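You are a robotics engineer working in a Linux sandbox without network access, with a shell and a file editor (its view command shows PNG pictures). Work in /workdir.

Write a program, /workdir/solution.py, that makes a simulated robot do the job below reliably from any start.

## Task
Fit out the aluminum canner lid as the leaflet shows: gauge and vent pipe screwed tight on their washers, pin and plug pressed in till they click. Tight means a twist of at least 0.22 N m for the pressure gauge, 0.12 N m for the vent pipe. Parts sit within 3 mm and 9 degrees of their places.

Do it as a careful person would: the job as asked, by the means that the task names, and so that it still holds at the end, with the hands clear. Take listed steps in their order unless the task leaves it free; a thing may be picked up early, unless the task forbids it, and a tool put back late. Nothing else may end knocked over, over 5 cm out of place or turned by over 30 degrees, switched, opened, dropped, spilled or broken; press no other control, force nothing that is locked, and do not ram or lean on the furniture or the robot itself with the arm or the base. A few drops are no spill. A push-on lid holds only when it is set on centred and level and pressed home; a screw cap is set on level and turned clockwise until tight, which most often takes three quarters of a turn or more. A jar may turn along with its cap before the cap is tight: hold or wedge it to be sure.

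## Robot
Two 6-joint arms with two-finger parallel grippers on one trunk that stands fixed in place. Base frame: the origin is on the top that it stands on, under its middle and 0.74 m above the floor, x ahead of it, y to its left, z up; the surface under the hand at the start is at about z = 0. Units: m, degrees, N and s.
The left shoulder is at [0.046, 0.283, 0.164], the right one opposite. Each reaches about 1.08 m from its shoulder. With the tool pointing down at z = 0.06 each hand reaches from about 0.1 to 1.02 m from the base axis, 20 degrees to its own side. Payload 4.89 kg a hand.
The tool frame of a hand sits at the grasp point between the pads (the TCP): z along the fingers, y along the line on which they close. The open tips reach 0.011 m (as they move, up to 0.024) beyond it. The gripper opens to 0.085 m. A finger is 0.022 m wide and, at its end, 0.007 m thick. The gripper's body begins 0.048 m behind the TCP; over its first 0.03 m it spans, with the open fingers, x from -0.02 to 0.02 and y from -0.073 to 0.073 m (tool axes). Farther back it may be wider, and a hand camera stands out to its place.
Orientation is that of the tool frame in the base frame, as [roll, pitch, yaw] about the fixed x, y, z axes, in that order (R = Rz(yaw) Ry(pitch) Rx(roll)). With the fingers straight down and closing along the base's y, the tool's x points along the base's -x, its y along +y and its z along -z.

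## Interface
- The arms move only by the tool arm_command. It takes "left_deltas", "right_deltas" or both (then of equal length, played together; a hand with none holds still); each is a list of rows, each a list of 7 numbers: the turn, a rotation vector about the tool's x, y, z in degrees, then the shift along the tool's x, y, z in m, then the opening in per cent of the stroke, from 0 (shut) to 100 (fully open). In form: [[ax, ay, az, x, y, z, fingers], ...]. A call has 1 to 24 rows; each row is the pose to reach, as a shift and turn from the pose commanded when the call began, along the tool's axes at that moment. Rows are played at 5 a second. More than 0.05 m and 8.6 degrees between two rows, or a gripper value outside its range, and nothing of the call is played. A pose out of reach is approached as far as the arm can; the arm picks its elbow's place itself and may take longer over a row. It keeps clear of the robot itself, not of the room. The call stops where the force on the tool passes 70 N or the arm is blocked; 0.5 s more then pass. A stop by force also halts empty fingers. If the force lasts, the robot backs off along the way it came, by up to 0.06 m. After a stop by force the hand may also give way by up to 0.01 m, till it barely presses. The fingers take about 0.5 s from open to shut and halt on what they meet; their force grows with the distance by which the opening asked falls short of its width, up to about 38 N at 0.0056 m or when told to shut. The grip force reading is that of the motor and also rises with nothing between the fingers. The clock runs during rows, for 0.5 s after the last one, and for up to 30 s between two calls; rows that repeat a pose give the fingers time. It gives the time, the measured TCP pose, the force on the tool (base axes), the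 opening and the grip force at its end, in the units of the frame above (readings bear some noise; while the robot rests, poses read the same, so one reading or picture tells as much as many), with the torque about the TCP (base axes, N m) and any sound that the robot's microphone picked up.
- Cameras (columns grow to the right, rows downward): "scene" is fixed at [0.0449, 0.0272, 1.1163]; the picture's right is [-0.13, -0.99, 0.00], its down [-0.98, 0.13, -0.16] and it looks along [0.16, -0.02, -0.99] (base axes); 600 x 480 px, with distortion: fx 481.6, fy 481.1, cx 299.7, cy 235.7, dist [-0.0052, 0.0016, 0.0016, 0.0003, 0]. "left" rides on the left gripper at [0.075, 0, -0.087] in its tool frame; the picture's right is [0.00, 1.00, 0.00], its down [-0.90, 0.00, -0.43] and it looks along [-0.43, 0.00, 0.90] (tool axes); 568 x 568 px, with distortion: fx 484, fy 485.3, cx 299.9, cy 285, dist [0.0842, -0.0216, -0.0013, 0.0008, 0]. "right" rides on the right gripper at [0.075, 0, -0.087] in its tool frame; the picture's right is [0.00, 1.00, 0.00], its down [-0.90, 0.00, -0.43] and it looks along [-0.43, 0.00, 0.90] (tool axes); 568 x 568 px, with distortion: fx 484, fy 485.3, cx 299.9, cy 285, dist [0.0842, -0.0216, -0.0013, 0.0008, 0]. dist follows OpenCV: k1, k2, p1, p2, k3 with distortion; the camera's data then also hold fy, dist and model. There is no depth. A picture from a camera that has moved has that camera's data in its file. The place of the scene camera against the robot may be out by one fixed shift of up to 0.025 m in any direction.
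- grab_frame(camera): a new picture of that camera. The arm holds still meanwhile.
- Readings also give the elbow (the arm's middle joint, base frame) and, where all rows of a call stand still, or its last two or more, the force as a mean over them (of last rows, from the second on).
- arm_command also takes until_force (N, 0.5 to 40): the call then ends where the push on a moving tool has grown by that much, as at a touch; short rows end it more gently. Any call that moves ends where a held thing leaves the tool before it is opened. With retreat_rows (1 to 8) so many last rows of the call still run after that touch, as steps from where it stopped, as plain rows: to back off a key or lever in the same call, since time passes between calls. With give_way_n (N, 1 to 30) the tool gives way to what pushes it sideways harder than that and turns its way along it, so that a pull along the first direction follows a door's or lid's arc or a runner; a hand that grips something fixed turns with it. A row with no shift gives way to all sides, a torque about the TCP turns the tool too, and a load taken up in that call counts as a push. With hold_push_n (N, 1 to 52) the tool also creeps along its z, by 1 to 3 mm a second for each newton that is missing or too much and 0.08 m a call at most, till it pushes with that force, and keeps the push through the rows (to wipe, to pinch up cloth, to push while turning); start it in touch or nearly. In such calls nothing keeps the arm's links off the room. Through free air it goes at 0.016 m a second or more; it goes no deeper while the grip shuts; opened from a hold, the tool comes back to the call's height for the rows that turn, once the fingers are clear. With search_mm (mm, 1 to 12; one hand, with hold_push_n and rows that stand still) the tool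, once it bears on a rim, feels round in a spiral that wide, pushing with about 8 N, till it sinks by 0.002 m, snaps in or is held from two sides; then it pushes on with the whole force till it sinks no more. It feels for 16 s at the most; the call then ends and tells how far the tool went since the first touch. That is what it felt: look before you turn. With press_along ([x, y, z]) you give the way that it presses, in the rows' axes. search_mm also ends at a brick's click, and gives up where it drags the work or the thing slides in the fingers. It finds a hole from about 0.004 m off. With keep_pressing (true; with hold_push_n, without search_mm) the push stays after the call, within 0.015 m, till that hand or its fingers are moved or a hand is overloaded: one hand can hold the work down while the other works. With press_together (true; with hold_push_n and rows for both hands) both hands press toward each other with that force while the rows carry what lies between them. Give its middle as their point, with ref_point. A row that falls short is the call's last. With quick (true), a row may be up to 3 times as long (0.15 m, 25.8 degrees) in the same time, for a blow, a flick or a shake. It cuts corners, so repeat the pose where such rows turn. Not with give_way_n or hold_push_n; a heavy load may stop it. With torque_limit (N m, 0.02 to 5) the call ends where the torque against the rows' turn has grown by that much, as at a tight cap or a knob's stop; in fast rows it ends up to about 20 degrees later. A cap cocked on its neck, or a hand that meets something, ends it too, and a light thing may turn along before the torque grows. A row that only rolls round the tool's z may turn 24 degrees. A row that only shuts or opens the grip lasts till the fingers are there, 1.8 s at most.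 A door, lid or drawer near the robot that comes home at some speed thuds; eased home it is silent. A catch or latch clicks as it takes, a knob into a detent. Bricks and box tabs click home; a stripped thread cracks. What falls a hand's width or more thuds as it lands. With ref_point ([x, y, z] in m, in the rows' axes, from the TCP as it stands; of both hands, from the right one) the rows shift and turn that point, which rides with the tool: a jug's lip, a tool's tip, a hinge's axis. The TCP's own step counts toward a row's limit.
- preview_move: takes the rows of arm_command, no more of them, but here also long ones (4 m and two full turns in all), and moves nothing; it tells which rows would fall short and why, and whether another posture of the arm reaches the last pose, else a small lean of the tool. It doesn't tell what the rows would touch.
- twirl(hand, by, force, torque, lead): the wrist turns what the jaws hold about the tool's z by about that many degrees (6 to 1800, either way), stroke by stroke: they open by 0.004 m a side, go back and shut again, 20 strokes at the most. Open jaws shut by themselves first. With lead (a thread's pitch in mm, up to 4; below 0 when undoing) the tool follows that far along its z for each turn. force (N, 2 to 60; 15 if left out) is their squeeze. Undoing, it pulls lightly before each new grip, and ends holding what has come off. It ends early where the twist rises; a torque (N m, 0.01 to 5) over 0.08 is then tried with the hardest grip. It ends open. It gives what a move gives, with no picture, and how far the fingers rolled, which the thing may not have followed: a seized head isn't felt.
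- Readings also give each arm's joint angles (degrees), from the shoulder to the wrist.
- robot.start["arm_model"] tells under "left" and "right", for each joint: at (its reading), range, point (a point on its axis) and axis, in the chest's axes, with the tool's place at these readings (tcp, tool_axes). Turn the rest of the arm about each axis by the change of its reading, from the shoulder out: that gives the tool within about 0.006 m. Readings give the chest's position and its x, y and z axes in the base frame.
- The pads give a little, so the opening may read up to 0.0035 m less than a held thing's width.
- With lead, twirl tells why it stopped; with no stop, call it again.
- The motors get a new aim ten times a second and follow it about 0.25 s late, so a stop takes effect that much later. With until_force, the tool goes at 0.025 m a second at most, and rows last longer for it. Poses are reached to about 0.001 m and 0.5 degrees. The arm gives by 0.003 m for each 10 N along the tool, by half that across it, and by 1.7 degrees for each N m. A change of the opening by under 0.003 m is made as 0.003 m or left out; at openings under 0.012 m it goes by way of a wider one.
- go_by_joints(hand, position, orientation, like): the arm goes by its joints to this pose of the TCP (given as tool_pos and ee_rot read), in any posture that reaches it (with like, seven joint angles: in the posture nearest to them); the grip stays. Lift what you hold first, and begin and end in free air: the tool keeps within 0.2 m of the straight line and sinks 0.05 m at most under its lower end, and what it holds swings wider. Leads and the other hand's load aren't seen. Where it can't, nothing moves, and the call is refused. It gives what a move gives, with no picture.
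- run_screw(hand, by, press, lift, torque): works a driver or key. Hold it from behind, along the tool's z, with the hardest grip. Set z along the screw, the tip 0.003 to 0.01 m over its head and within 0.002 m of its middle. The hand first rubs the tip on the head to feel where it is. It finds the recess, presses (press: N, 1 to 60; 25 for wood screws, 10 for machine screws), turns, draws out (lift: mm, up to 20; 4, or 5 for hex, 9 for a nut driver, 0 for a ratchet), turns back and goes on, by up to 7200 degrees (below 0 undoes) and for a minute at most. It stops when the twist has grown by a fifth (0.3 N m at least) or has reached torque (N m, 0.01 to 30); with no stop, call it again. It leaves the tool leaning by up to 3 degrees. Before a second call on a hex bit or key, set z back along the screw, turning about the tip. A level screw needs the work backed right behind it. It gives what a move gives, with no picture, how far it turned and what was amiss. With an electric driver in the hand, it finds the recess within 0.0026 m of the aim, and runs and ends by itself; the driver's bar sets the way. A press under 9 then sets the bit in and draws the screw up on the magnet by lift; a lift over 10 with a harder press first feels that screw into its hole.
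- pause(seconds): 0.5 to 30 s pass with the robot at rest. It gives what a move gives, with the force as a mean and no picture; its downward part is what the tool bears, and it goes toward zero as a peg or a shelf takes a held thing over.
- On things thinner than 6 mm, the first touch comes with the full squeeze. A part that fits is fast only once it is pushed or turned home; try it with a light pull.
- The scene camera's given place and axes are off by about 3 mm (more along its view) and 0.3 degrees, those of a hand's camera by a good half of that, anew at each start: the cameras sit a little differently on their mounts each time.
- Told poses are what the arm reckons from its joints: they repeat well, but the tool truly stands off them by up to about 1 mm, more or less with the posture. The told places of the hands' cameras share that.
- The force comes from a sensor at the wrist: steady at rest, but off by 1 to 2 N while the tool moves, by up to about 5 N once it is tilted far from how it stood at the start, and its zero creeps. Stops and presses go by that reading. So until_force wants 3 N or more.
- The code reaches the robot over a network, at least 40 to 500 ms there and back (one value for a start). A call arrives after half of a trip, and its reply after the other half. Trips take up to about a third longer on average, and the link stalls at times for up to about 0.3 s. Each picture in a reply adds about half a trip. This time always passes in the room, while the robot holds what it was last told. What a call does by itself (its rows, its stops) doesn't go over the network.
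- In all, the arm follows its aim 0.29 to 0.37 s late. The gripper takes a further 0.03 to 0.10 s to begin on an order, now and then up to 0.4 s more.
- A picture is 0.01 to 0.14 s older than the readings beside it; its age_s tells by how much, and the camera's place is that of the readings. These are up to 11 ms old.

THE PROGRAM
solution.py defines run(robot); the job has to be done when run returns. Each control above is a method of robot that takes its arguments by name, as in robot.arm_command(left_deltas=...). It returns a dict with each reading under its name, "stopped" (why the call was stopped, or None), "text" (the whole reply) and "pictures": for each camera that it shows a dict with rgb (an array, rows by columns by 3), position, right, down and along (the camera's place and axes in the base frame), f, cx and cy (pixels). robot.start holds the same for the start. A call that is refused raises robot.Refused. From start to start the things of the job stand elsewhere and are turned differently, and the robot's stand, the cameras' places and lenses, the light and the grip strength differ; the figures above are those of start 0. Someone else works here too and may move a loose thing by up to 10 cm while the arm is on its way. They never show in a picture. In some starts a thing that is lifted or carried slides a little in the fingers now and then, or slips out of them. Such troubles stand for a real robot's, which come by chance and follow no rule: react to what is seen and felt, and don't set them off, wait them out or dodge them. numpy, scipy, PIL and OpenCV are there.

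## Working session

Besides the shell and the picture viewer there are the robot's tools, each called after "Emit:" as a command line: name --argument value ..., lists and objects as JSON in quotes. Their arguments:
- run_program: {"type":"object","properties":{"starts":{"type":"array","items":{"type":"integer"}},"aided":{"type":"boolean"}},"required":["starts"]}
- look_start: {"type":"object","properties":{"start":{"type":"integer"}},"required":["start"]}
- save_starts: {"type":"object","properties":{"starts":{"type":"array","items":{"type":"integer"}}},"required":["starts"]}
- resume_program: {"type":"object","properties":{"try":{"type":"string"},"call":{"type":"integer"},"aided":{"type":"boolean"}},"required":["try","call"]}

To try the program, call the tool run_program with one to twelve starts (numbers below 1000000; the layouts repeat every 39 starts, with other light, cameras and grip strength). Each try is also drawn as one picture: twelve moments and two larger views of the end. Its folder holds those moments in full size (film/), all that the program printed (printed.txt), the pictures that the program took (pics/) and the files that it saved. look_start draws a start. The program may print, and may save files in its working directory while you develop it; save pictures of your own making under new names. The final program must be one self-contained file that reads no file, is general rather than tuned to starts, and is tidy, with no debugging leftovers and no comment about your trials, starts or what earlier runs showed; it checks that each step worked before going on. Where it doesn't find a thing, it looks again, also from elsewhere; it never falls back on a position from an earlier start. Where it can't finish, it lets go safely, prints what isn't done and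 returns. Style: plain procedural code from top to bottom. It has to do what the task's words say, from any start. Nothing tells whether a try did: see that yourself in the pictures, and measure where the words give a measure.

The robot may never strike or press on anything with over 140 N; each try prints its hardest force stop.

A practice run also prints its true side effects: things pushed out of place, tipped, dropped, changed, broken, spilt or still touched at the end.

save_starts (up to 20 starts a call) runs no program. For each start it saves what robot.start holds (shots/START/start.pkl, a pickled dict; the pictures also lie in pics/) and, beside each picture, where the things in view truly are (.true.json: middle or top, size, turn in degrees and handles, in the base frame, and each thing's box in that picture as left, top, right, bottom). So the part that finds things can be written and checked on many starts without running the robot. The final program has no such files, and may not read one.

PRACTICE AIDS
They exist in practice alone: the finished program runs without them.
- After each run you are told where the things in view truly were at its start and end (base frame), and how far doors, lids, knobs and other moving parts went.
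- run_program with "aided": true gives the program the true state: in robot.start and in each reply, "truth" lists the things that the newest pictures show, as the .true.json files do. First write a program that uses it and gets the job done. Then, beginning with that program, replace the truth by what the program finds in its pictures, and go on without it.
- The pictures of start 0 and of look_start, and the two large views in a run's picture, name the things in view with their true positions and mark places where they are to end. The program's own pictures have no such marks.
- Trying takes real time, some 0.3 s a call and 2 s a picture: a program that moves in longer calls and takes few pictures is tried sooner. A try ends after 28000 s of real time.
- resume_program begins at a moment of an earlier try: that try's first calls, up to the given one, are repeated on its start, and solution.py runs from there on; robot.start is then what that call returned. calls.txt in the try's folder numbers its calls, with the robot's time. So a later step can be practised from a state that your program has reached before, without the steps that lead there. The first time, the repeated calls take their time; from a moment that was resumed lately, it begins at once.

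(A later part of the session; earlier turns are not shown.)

```bash
cd /workdir && ls runs/045_start407 runs/045_start407/film; ls runs/045_start407/pics | grep png | tail -30 | tr '\n' ' '; ls runs/ | grep -v start | head; ls runs/*.png 2>/dev/null | tail -3
```

```text
runs/045_start407:
calls.txt
film
film.png
pics
printed.txt
solution.py

runs/045_start407/film:
00_0s.png
01_50s.png
02_98s.png
03_135s.png
04_204s.png
05_288s.png
06_412s.png
07_580s.png
08_857s.png
09_1005s.png
10_1176s.png
11_1312s.png
252_left.png 259_right.png 269_right.png 329_right.png 332_right.png 336_right.png 343_right.png 345_right.png 360_right.png 362_right.png 364_right.png 371_left.png 377_left.png 497_right.png 499_right.png 501_right.png 507_right.png 517_right.png 519_right.png 525_left.png 532_left.png 542_left.png 544_left.png 551_right.png 558_right.png 560_right.png 562_right.png 569_right.png 578_right.png 580_right.png 
```

```bash
cd /workdir && sed -n 1,140p solution.py
```

```text
"""Fits out the canner lid in the leaflet's order: plug and pin, washers, vent pipe, gauge, regulator, rings.

Lengths are in metres and angles in degrees. A pose is a pair of a position and a rotation matrix.
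"""
import copy
import functools
import itertools

import cv2
import numpy as np
from scipy.optimize import differential_evolution, least_squares, minimize
from scipy.spatial.transform import Rotation

MM = 0.001
HANDS = ("left", "right")
UP = np.array([0.0, 0.0, 1.0])
cell = {}


# ---------------------------------------------------------------- geometry

def turn(axis, angle):
    """The rotation by an angle about the axis 'x', 'y' or 'z'."""
    return Rotation.from_euler(axis, angle, degrees=True).as_matrix()


def tool_axes(yaw, lean=0.0):
    """Fingers down, the hand camera facing the heading yaw; a positive lean tips the fingers that way."""
    return turn("z", yaw) @ turn("y", 180 - lean)


def heading(vector):
    return float(np.degrees(np.arctan2(vector[1], vector[0])))


def direction(yaw):
    return np.array([np.cos(np.radians(yaw)), np.sin(np.radians(yaw)), 0.0])


def wrap(angle, period=360.0):
    return (angle + period / 2) % period - period / 2


def angle_between(a, b):
    return float(np.degrees(np.arccos(np.clip(a @ b / norm(a) / norm(b), -1, 1))))


def swing_between(a, b):
    """The angle by which two poses are turned against each other."""
    return float(np.degrees(Rotation.from_matrix(a[1].T @ b[1]).magnitude()))


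def norm(vector):
    return float(np.linalg.norm(vector))


def compose(outer, inner):
    return outer[0] + outer[1] @ inner[0], outer[1] @ inner[1]


def invert(pose):
    return -pose[1].T @ pose[0], pose[1].T


def shifted(pose, shift):
    return pose[0] + shift, pose[1]


def place(pose, points):
    """Points given in a pose's own axes, in the outer frame."""
    return np.asarray(points) @ pose[1].T + pose[0]


# ---------------------------------------------------------------- the arms

UPPER_ARM, FOREARM, ARM_OFFSET, WRIST, HAND_LENGTH = 0.425, 0.392, 0.134, 0.100, 0.242
CAMERA_PLACE = np.array([0.075, 0.0, -0.0875])
CAMERA_AXES = np.array([[0.0, -0.9027, -0.4303], [1.0, 0.0, 0.0], [0.0, -0.4303, 0.9027]])
STROKE = 0.085


def read_arms(start):
    """Takes each arm's shoulder axis and joint ranges from the robot's own model."""
    cell["base"], cell["range"] = {}, {}
    for hand in HANDS:
        model = start["arm_model"][hand]
        cell["base"][hand] = np.array(start["chest position"]) + model["point"][0]
        cell["range"][hand] = np.delete(np.array(model["range"]), 2, axis=0)


def mirror(hand):
    """The right arm is the left one's mirror image."""
    return np.array([1.0, 1.0 if hand == "left" else -1.0, 1.0])


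def forward(hand, joints):
    """For rows of six joint angles: the TCP, the tool's axes and the points that the links run through."""
    q = np.radians(np.atleast_2d(joints)).T[..., None]
    ahead = np.cos(q[0]) * [1, 0, 0] - np.sin(q[0]) * [0, 1, 0]
    aside = np.cross(UP, ahead)
    pitch = q[1] + q[2] - q[3]
    elbow = UPPER_ARM * (np.sin(q[1]) * ahead + np.cos(q[1]) * UP)
    wrist = elbow + FOREARM * (np.sin(q[1] + q[2]) * ahead + np.cos(q[1] + q[2]) * UP)
    link = np.cos(pitch) * ahead - np.sin(pitch) * UP
    z = np.sin(q[4]) * np.cross(aside, link) - np.cos(q[4]) * aside
    x = -np.cos(q[5]) * link + np.sin(q[5]) * np.cross(z, link)
    knee = wrist - ARM_OFFSET * aside
    last = knee + WRIST * link
    points = [0 * ahead - 0.14 * UP, 0 * ahead, -0.145 * aside, elbow - 0.145 * aside, elbow, wrist, knee, last,
              last + 0.12 * z, last + HAND_LENGTH * z]
    flip = mirror(hand)
    points = np.stack(points, axis=1) * flip + cell["base"][hand]
    axes = np.stack([x, np.cross(z, x), z], axis=2) * flip[:, None] * flip
    return points[:, -1], axes, points[:, :-1]


def inverse(hand, positions, axes):
    """Joint angles with the elbow up for rows of poses; NaN where a pose is out of reach."""
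    flip = mirror(hand)
    axes = np.reshape(axes, (-1, 3, 3)) * flip[:, None] * flip
    x, z = axes[:, :, 0], axes[:, :, 2]
    last = (np.reshape(positions, (-1, 3)) - cell["base"][hand]) * flip - HAND_LENGTH * z
    with np.errstate(invalid="ignore"):
        pan = -np.arctan2(last[:, 1], last[:, 0]) - np.arcsin(ARM_OFFSET / np.hypot(last[:, 0], last[:, 1]))
        ahead = np.stack([np.cos(pan), -np.sin(pan), 0 * pan], axis=1)
        pitch = np.arctan2(-np.sum(z * ahead, axis=1), -z[:, 2])
        swing = np.arccos(-np.sum(z * np.cross(UP, ahead), axis=1))
        link = np.cos(pitch)[:, None] * ahead - np.sin(pitch)[:, None] * UP
        wrist = last - WRIST * link
        out, high = np.sum(wrist * ahead, axis=1), wrist[:, 2]
        bend = np.arccos((out ** 2 + high ** 2 - UPPER_ARM ** 2 - FOREARM ** 2) / (2 * UPPER_ARM * FOREARM))
    lift = np.arctan2(out, high) - np.arctan2(FOREARM * np.sin(bend), UPPER_ARM + FOREARM * np.cos(bend))
    roll = np.arctan2(np.sum(x * np.cross(z, link), axis=1), -np.sum(x * link, axis=1))
    joints = np.degrees(np.stack([pan, lift, bend, lift + bend - pitch, swing, roll], axis=1))
    joints[:, 0] = wrap(joints[:, 0])
    return joints


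# ---------------------------------------------------------------- clearance
```

```bash
cd /workdir && cat > lastm.py <<'E'
import sys,glob,os
from PIL import Image, ImageDraw
out=sys.argv[1]; runs=sys.argv[2:]
W=380
n=len(runs); cols=4; rows=(n+cols-1)//cols
M=Image.new('RGB',(cols*W,rows*W))
for i,r in enumerate(runs):
    f=sorted(glob.glob(r+'/pics/*.png'),key=lambda p:int(os.path.basename(p).split('_')[0]))[-1]
    im=Image.open(f).convert('RGB').resize((W,W))
    ImageDraw.Draw(im).text((4,4),r[-3:]+' '+os.path.basename(f),fill=(255,255,0))
    M.paste(im,((i%cols)*W,(i//cols)*W))
M.save(out)
E
python3 lastm.py /tmp/m045.png runs/045_start4*
```

```text
(no output)
```

View /tmp/m045.png

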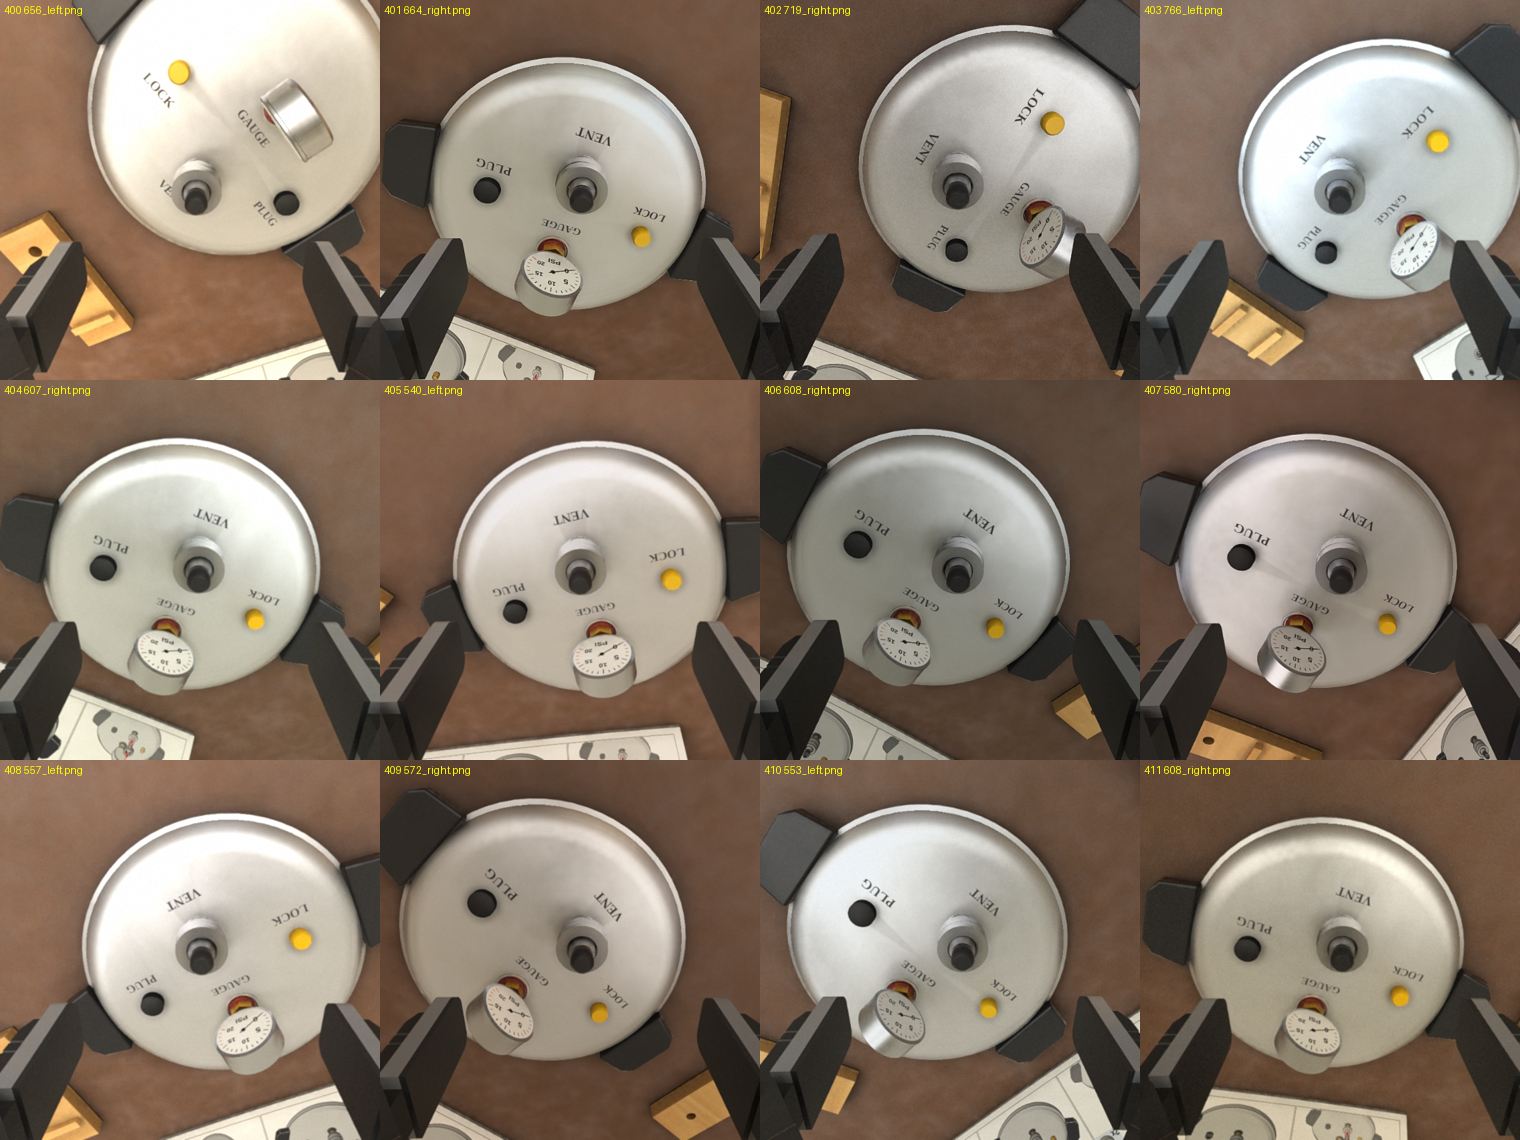

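View /workdir/runs/045_start407/film.png

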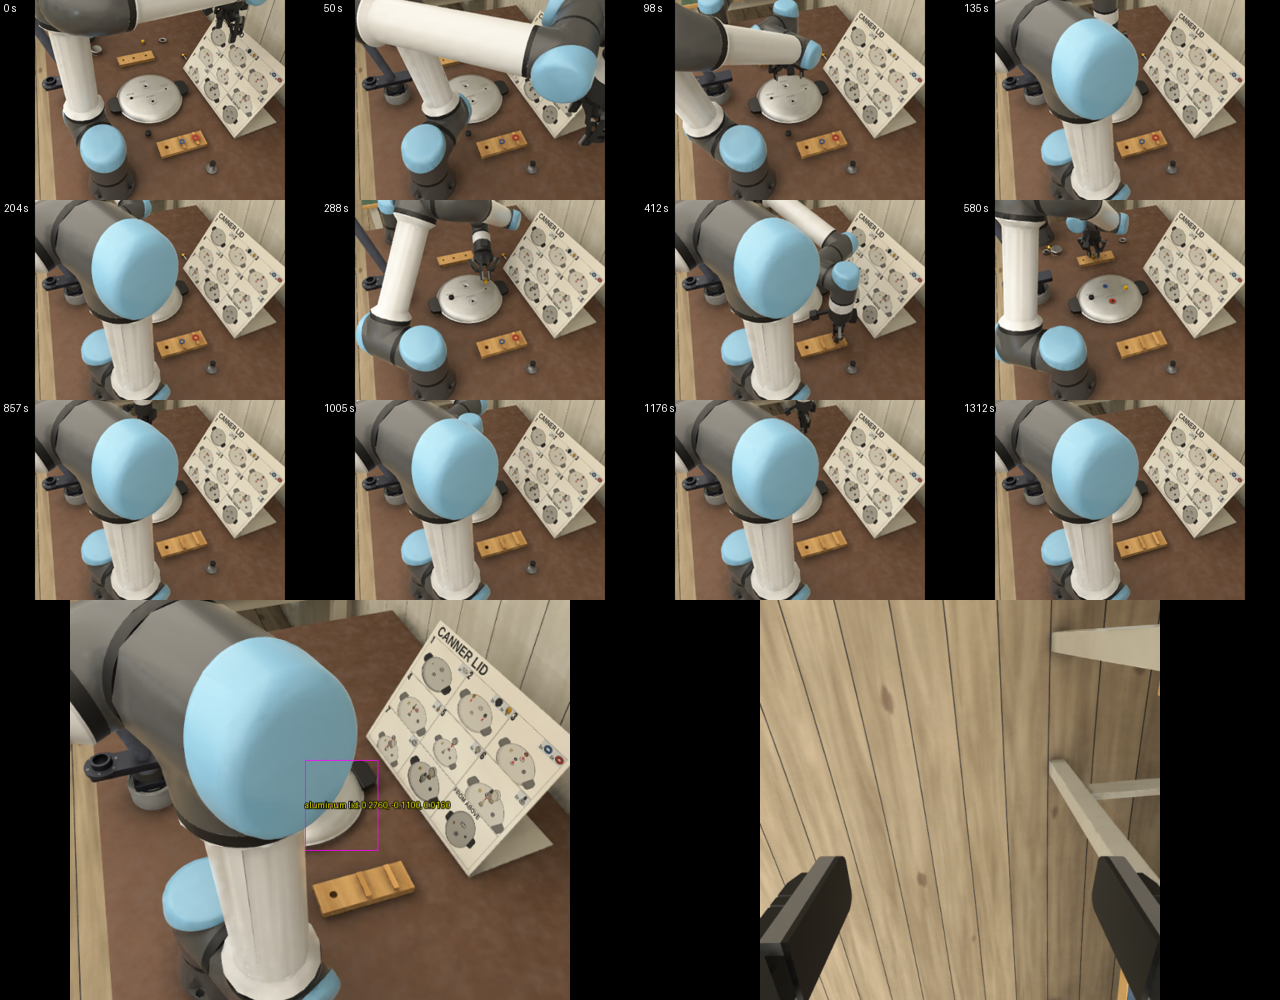

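Emit:
run_program --starts '[412,413,414,415,416,417,418,419,420,421,422,423]'

```text
start 412: the program ran to its end; ended at 1705 s after 765 calls; force stops 0; side effects: none; picture: runs/046_start412/film.png
truly, at the start (base frame, m): aluminum lid middle [0.23, -0.045, 0.016], turned 1.0 degrees; red washer middle [0.326, -0.264, 0.028], turned -56.0 degrees; blue washer middle [0.283, -0.293, 0.028], turned -56.0 degrees; weight ring middle [0.499, 0.22, 0.005], turned -84.0 degrees; weight ring middle [0.089, 0.209, 0.005], turned -12.0 degrees; pressure gauge middle [0.418, 0.438, 0.012], turned -55.0 degrees; vent pipe middle [0.382, 0.155, 0.009], turned 85.0 degrees; safety plug middle [0.277, -0.379, 0.01], turned -110.0 degrees; leaflet middle [0.61, -0.157, 0.133], turned -95.0 degrees
truly, at the end (base frame, m): aluminum lid middle [0.228, -0.046, 0.016], turned 1.0 degrees; weight regulator middle [0.229, -0.094, 0.072], turned 140.0 degrees; weight ring middle [0.23, -0.094, 0.068], turned -133.0 degrees; weight ring middle [0.229, -0.093, 0.058], turned -42.0 degrees; pressure gauge middle [0.227, -0.005, 0.063], turned 2.0 degrees; lock pin middle [0.154, -0.052, 0.031], turned 121.0 degrees; safety plug middle [0.302, -0.049, 0.031], turned 103.0 degrees
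Setback with the pin: the pin has dropped.
Setback with the pin: the pin has dropped.
Setback with the regulator: the fingers missed the regulator.
The lid is fitted out.

start 413: the program ran to its end; ended at 1133 s after 524 calls; force stops 0; side effects: none; picture: runs/046_start413/film.png
truly, at the start (base frame, m): aluminum lid middle [0.289, -0.041, 0.016], turned 2.0 degrees; red washer middle [0.373, -0.238, 0.028], turned -75.0 degrees; blue washer middle [0.323, -0.251, 0.028], turned -75.0 degrees; weight ring middle [0.178, 0.367, 0.005], turned 139.0 degrees; weight ring middle [0.043, 0.224, 0.005], turned -118.0 degrees; pressure gauge middle [0.389, 0.167, 0.012], turned 12.0 degrees; vent pipe middle [0.25, 0.302, 0.009], turned 46.0 degrees; lock pin middle [0.324, 0.4, 0.009], turned 168.0 degrees; safety plug middle [0.11, -0.271, 0.01], turned -89.0 degrees; leaflet middle [0.663, -0.123, 0.133], turned -90.0 degrees; washer block middle [0.323, -0.251, 0.013], turned -75.0 degrees
truly, at the end (base frame, m): aluminum lid middle [0.287, -0.042, 0.016], turned 2.0 degrees; red washer middle [0.287, 0.0, 0.031], turned -117.0 degrees; blue washer middle [0.289, -0.09, 0.031], turned -131.0 degrees; weight regulator middle [0.289, -0.09, 0.072], turned 165.0 degrees; weight ring middle [0.289, -0.09, 0.068], turned -70.0 degrees; weight ring middle [0.288, -0.089, 0.058], turned -163.0 degrees; pressure gauge middle [0.286, 0.0, 0.063], turned 1.0 degrees; vent pipe middle [0.289, -0.09, 0.046], turned -100.0 degrees; lock pin middle [0.214, -0.048, 0.03], turned -133.0 degrees; safety plug middle [0.361, -0.043, 0.031], turned -73.0 degrees
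The lid is fitted out.

start 414: the program ran to its end; ended at 1284 s after 507 calls; force stops 0; side effects: none; picture: runs/046_start414/film.png
truly, at the start (base frame, m): aluminum lid middle [0.304, -0.041, 0.016], turned -168.0 degrees; red washer middle [0.434, -0.311, 0.028], turned -101.0 degrees; blue washer middle [0.383, -0.301, 0.028], turned -101.0 degrees; weight regulator middle [0.249, -0.366, 0.024], turned -63.0 degrees; weight ring middle [0.111, 0.176, 0.005], turned 138.0 degrees; weight ring middle [0.193, 0.256, 0.005], turned 101.0 degrees; pressure gauge middle [0.215, 0.338, 0.012], turned 92.0 degrees; vent pipe middle [0.559, 0.165, 0.009], turned 167.0 degrees; lock pin middle [0.255, 0.261, 0.009], turned 162.0 degrees; safety plug middle [0.27, -0.447, 0.01], turned 30.0 degrees; leaflet middle [0.648, -0.163, 0.133], turned -102.0 degrees; washer block middle [0.383, -0.301, 0.013], turned -101.0 degrees; fitting block middle [0.34, 0.2, 0.009], turned -90.0 degrees
truly, at the end (base frame, m): aluminum lid middle [0.304, -0.042, 0.016], turned -167.0 degrees; weight regulator middle [0.294, 0.005, 0.072], turned -50.0 degrees; weight ring middle [0.294, 0.006, 0.068], turned 86.0 degrees; pressure gauge middle [0.313, -0.082, 0.063], turned -167.0 degrees; lock pin middle [0.375, -0.021, 0.03], turned 43.0 degrees; safety plug middle [0.231, -0.054, 0.032], turned 58.0 degrees
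Setback with the pin: the fingers missed the pin.
Setback with the ring 2: the ring 2 is no longer where it was.
The lid is fitted out.

start 415: the program ran to its end; ended at 1160 s after 495 calls; force stops 0; side effects: none; picture: runs/046_start415/film.png
truly, at the start (base frame, m): aluminum lid middle [0.439, -0.156, 0.016], turned 91.0 degrees; red washer middle [0.441, -0.435, 0.028], turned -97.0 degrees; weight regulator middle [0.421, -0.573, 0.024], turned -111.0 degrees; weight ring middle [0.431, 0.225, 0.005], turned -80.0 degrees; weight ring middle [0.118, 0.031, 0.005], turned 135.0 degrees; pressure gauge middle [0.14, 0.226, 0.012], turned 170.0 degrees; vent pipe middle [0.473, 0.067, 0.009], turned 127.0 degrees; lock pin middle [0.36, 0.265, 0.009], turned -150.0 degrees; safety plug middle [0.18, -0.271, 0.01], turned -85.0 degrees
truly, at the end (base frame, m): aluminum lid middle [0.437, -0.156, 0.016], turned 91.0 degrees; red washer middle [0.395, -0.156, 0.031], turned -57.0 degrees; weight regulator middle [0.484, -0.155, 0.072], turned -45.0 degrees; weight ring middle [0.484, -0.156, 0.058], turned -105.0 degrees; weight ring middle [0.484, -0.155, 0.068], turned -135.0 degrees; pressure gauge middle [0.395, -0.157, 0.063], turned 91.0 degrees; lock pin middle [0.441, -0.23, 0.03], turned -44.0 degrees; safety plug middle [0.44, -0.082, 0.031], turned -55.0 degrees
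The lid is fitted out.

start 416: the program ran to its end; ended at 1127 s after 513 calls; force stops 0; side effects: none; picture: runs/046_start416/film.png
truly, at the start (base frame, m): aluminum lid middle [0.306, -0.061, 0.016], turned 163.0 degrees; red washer middle [0.384, -0.304, 0.028], turned -90.0 degrees; blue washer middle [0.332, -0.304, 0.028], turned -90.0 degrees; weight regulator middle [0.388, -0.459, 0.024], turned 40.0 degrees; weight ring middle [0.174, 0.175, 0.005], turned 98.0 degrees; weight ring middle [0.472, 0.341, 0.005], turned 57.0 degrees; pressure gauge middle [0.392, 0.29, 0.012], turned -176.0 degrees; vent pipe middle [0.548, 0.1, 0.009], turned -91.0 degrees; lock pin middle [0.393, 0.373, 0.009], turned 11.0 degrees; safety plug middle [0.322, -0.405, 0.01], turned -31.0 degrees; leaflet middle [0.661, -0.156, 0.133], turned -86.0 degrees; washer block middle [0.332, -0.304, 0.013], turned -90.0 degrees
truly, at the end (base frame, m): aluminum lid middle [0.303, -0.063, 0.016], turned 163.0 degrees; red washer middle [0.291, -0.102, 0.031], turned -119.0 degrees; weight ring middle [0.317, -0.016, 0.068], turned 82.0 degrees; pressure gauge middle [0.291, -0.102, 0.063], turned 161.0 degrees; lock pin middle [0.375, -0.08, 0.03], turned 56.0 degrees
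The lid is fitted out.

start 417: the program ran to its end; ended at 1320 s after 558 calls; force stops 0; side effects: none; picture: runs/046_start417/film.png
truly, at the start (base frame, m): aluminum lid middle [0.355, -0.095, 0.016], turned 77.0 degrees; red washer middle [0.392, -0.358, 0.028], turned -93.0 degrees; blue washer middle [0.34, -0.355, 0.028], turned -93.0 degrees; weight ring middle [0.262, 0.298, 0.005], turned 87.0 degrees; weight ring middle [0.229, 0.239, 0.005], turned 7.0 degrees; pressure gauge middle [0.43, 0.19, 0.012], turned 73.0 degrees; vent pipe middle [0.335, 0.247, 0.009], turned 173.0 degrees; lock pin middle [0.381, 0.291, 0.009], turned 106.0 degrees; safety plug middle [0.294, -0.436, 0.01], turned -112.0 degrees; leaflet middle [0.647, -0.136, 0.133], turned -93.0 degrees; washer block middle [0.34, -0.355, 0.013], turned -93.0 degrees; fitting block middle [0.331, 0.153, 0.009], turned -89.0 degrees
truly, at the end (base frame, m): aluminum lid middle [0.353, -0.095, 0.016], turned 77.0 degrees; weight regulator middle [0.4, -0.105, 0.072], turned 29.0 degrees; weight ring middle [0.4, -0.105, 0.058], turned 59.0 degrees; weight ring middle [0.4, -0.105, 0.068], turned -16.0 degrees; pressure gauge middle [0.313, -0.086, 0.063], turned 81.0 degrees; lock pin middle [0.341, -0.168, 0.031], turned -63.0 degrees; safety plug middle [0.374, -0.024, 0.032], turned -95.0 degrees
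Setback with the red washer: the red washer has dropped.
Setback with the ring 2: the ring 2 has dropped.
The lid is fitted out.

start 418: the program ran to its end; ended at 1143 s after 530 calls; force stops 0; side effects: none; picture: runs/046_start418/film.png
truly, at the start (base frame, m): aluminum lid middle [0.359, -0.061, 0.016], turned -9.0 degrees; red washer middle [0.295, -0.276, 0.028], turned -74.0 degrees; blue washer middle [0.245, -0.29, 0.028], turned -74.0 degrees; weight regulator middle [0.32, -0.473, 0.024], turned 158.0 degrees; weight ring middle [0.466, 0.224, 0.005], turned -69.0 degrees; weight ring middle [0.396, 0.401, 0.005], turned 77.0 degrees; pressure gauge middle [0.462, 0.187, 0.017], turned 18.0 degrees; vent pipe middle [0.22, 0.284, 0.009], turned -67.0 degrees; lock pin middle [0.258, 0.14, 0.009], turned -48.0 degrees; safety plug middle [0.301, -0.396, 0.01], turned 13.0 degrees; leaflet middle [0.663, -0.079, 0.133], turned -90.0 degrees; fitting block middle [0.34, 0.2, 0.009], turned -90.0 degrees; washer block middle [0.245, -0.29, 0.013], turned -74.0 degrees
truly, at the end (base frame, m): aluminum lid middle [0.356, -0.06, 0.016], turned -9.0 degrees; red washer middle [0.363, -0.019, 0.031], turned -115.0 degrees; weight regulator middle [0.349, -0.108, 0.072], turned -121.0 degrees; weight ring middle [0.349, -0.108, 0.068], turned -108.0 degrees; weight ring middle [0.349, -0.108, 0.058], turned -8.0 degrees; pressure gauge middle [0.363, -0.02, 0.063], turned -12.0 degrees; lock pin middle [0.282, -0.052, 0.03], turned 112.0 degrees; safety plug middle [0.428, -0.076, 0.032], turned 34.0 degrees
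The lid is fitted out.

start 419: the program ran to its end; ended at 1394 s after 679 calls; force stops 0; side effects: none; picture: runs/046_start419/film.png
truly, at the start (base frame, m): aluminum lid middle [0.357, -0.004, 0.016], turned -91.0 degrees; red washer middle [0.335, -0.275, 0.028], turned -94.0 degrees; blue washer middle [0.283, -0.271, 0.028], turned -94.0 degrees; weight regulator middle [0.168, -0.354, 0.024], turned -168.0 degrees; weight ring middle [0.498, 0.245, 0.005], turned 90.0 degrees; weight ring middle [0.3, 0.46, 0.005], turned 73.0 degrees; pressure gauge middle [0.443, 0.313, 0.012], turned -140.0 degrees; vent pipe middle [0.097, 0.13, 0.009], turned -150.0 degrees; lock pin middle [0.44, 0.224, 0.009], turned -111.0 degrees; safety plug middle [0.049, -0.139, 0.01], turned 73.0 degrees; leaflet middle [0.654, 0.064, 0.133], turned -89.0 degrees; washer block middle [0.283, -0.271, 0.013], turned -94.0 degrees
truly, at the end (base frame, m): aluminum lid middle [0.355, -0.005, 0.016], turned -91.0 degrees; red washer middle [0.397, -0.006, 0.031], turned -102.0 degrees; weight regulator middle [0.308, -0.004, 0.072], turned -39.0 degrees; weight ring middle [0.308, -0.004, 0.058], turned 44.0 degrees; weight ring middle [0.307, -0.004, 0.068], turned -3.0 degrees; pressure gauge middle [0.397, -0.006, 0.063], turned -89.0 degrees; lock pin middle [0.353, 0.069, 0.03], turned 73.0 degrees; safety plug middle [0.349, -0.079, 0.031], turned 41.0 degrees
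Setback with the plug: the plug does not go in.
Setback with the regulator: the regulator has slipped in the fingers.
The lid is fitted out.

start 420: the program ran to its end; ended at 1380 s after 594 calls; force stops 0; side effects: none; picture: runs/046_start420/film.png
truly, at the start (base frame, m): aluminum lid middle [0.375, -0.054, 0.016], turned -91.0 degrees; red washer middle [0.514, -0.338, 0.028], turned -117.0 degrees; blue washer middle [0.467, -0.315, 0.028], turned -117.0 degrees; weight regulator middle [0.239, -0.354, 0.024], turned 143.0 degrees; weight ring middle [0.193, 0.281, 0.005], turned -122.0 degrees; weight ring middle [0.307, 0.318, 0.005], turned 71.0 degrees; pressure gauge middle [0.151, 0.136, 0.012], turned -165.0 degrees; vent pipe middle [0.436, 0.282, 0.009], turned 89.0 degrees; lock pin middle [0.454, 0.146, 0.009], turned 109.0 degrees; safety plug middle [0.166, -0.019, 0.01], turned 145.0 degrees; washer block middle [0.467, -0.315, 0.013], turned -117.0 degrees; leaflet middle [0.702, 0.011, 0.133], turned -86.0 degrees; fitting block middle [0.34, 0.2, 0.009], turned -90.0 degrees
truly, at the end (base frame, m): aluminum lid middle [0.372, -0.054, 0.016], turned -91.0 degrees; weight regulator middle [0.324, -0.053, 0.072], turned 149.0 degrees; weight ring middle [0.324, -0.053, 0.068], turned -153.0 degrees; weight ring middle [0.324, -0.053, 0.058], turned 56.0 degrees; pressure gauge middle [0.414, -0.055, 0.063], turned -94.0 degrees; lock pin middle [0.37, 0.02, 0.03], turned -132.0 degrees; safety plug middle [0.367, -0.128, 0.031], turned 159.0 degrees
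Setback with the pin: the fingers missed the pin.
Setback with the pin: the fingers missed the pin.
Setback with the pin: the fingers missed the pin.
Setback with the regulator: the regulator has slipped in the fingers.
The lid is fitted out.

start 421: the program ran to its end; ended at 1068 s after 502 calls; force stops 0; side effects: none; picture: runs/046_start421/film.png
truly, at the start (base frame, m): aluminum lid middle [0.367, -0.042, 0.016], turned -88.0 degrees; red washer middle [0.314, -0.317, 0.028], turned -81.0 degrees; blue washer middle [0.263, -0.326, 0.028], turned -81.0 degrees; weight regulator middle [0.47, -0.324, 0.024], turned -77.0 degrees; weight ring middle [0.424, 0.323, 0.005], turned -148.0 degrees; weight ring middle [0.21, 0.215, 0.005], turned 27.0 degrees; pressure gauge middle [0.194, 0.305, 0.012], turned -89.0 degrees; vent pipe middle [0.176, -0.165, 0.009], turned -113.0 degrees; lock pin middle [0.485, 0.177, 0.009], turned 69.0 degrees; safety plug middle [0.398, -0.275, 0.01], turned 142.0 degrees; leaflet middle [0.63, 0.057, 0.133], turned -90.0 degrees; fitting block middle [0.34, 0.2, 0.009], turned -90.0 degrees
truly, at the end (base frame, m): aluminum lid middle [0.364, -0.042, 0.016], turned -87.0 degrees; red washer middle [0.406, -0.041, 0.031], turned -111.0 degrees; weight regulator middle [0.317, -0.044, 0.072], turned -45.0 degrees; weight ring middle [0.318, -0.044, 0.068], turned 170.0 degrees; weight ring middle [0.317, -0.045, 0.058], turned -1.0 degrees; pressure gauge middle [0.406, -0.04, 0.063], turned -90.0 degrees; lock pin middle [0.357, 0.032, 0.03], turned 109.0 degrees; safety plug middle [0.364, -0.116, 0.031], turned 160.0 degrees
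Setback with the gauge: the fingers missed the gauge.
The lid is fitted out.

start 422: the program ran to its end; ended at 1206 s after 477 calls; force stops 0; side effects: none; picture: runs/046_start422/film.png
truly, at the start (base frame, m): aluminum lid middle [0.329, -0.167, 0.016], turned -172.0 degrees; red washer middle [0.472, -0.405, 0.028], turned -96.0 degrees; blue washer middle [0.42, -0.4, 0.028], turned -96.0 degrees; weight regulator middle [0.375, -0.482, 0.024], turned -56.0 degrees; weight ring middle [0.161, 0.2, 0.005], turned 134.0 degrees; weight ring middle [0.444, 0.267, 0.005], turned -132.0 degrees; pressure gauge middle [0.465, 0.2, 0.041], turned 175.0 degrees; vent pipe middle [0.212, 0.09, 0.009], turned -83.0 degrees; lock pin middle [0.2, 0.033, 0.009], turned 113.0 degrees; safety plug middle [0.542, -0.411, 0.01], turned -113.0 degrees; leaflet middle [0.662, -0.194, 0.133], turned -85.0 degrees; washer block middle [0.42, -0.4, 0.013], turned -96.0 degrees; fitting block middle [0.34, 0.1, 0.009], turned -90.0 degrees
truly, at the end (base frame, m): aluminum lid middle [0.328, -0.167, 0.016], turned -171.0 degrees; red washer middle [0.334, -0.209, 0.031], turned -64.0 degrees; weight regulator middle [0.32, -0.12, 0.072], turned -3.0 degrees; weight ring middle [0.32, -0.119, 0.068], turned 82.0 degrees; weight ring middle [0.32, -0.12, 0.058], turned 175.0 degrees; pressure gauge middle [0.334, -0.208, 0.063], turned -171.0 degrees; vent pipe middle [0.321, -0.119, 0.046], turned -122.0 degrees; safety plug middle [0.254, -0.174, 0.032], turned -7.0 degrees
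The lid is fitted out.

start 423: the program ran to its end; ended at 1846 s after 706 calls; force stops 0; side effects: none; picture: runs/046_start423/film.png
truly, at the start (base frame, m): aluminum lid middle [0.349, -0.151, 0.016], turned 100.0 degrees; red washer middle [0.346, -0.443, 0.028], turned -110.0 degrees; blue washer middle [0.297, -0.425, 0.028], turned -110.0 degrees; weight regulator middle [0.189, -0.566, 0.024], turned 62.0 degrees; weight ring middle [0.343, 0.246, 0.005], turned -64.0 degrees; weight ring middle [0.564, 0.074, 0.005], turned 92.0 degrees; pressure gauge middle [0.196, 0.295, 0.012], turned -137.0 degrees; vent pipe middle [0.491, 0.199, 0.009], turned -120.0 degrees; lock pin middle [0.332, 0.165, 0.009], turned -34.0 degrees; safety plug middle [0.352, -0.557, 0.01], turned 152.0 degrees; fitting block middle [0.34, 0.1, 0.009], turned -90.0 degrees; leaflet middle [0.713, -0.081, 0.133], turned -91.0 degrees
truly, at the end (base frame, m): aluminum lid middle [0.347, -0.151, 0.016], turned 100.0 degrees; red washer middle [0.305, -0.157, 0.031], turned -46.0 degrees; weight regulator middle [0.394, -0.143, 0.072], turned 130.0 degrees; weight ring middle [0.394, -0.143, 0.058], turned -100.0 degrees; weight ring middle [0.394, -0.143, 0.068], turned 56.0 degrees; pressure gauge middle [0.306, -0.158, 0.063], turned 97.0 degrees; lock pin middle [0.363, -0.223, 0.03], turned -36.0 degrees; safety plug middle [0.339, -0.077, 0.031], turned -128.0 degrees
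Setback with the gauge: the gauge is no longer where it was.
The lid is fitted out.
```

```bash
cd /workdir && python3 lastm.py /tmp/m046.png runs/046_start4*
```

```text
(no output)
```

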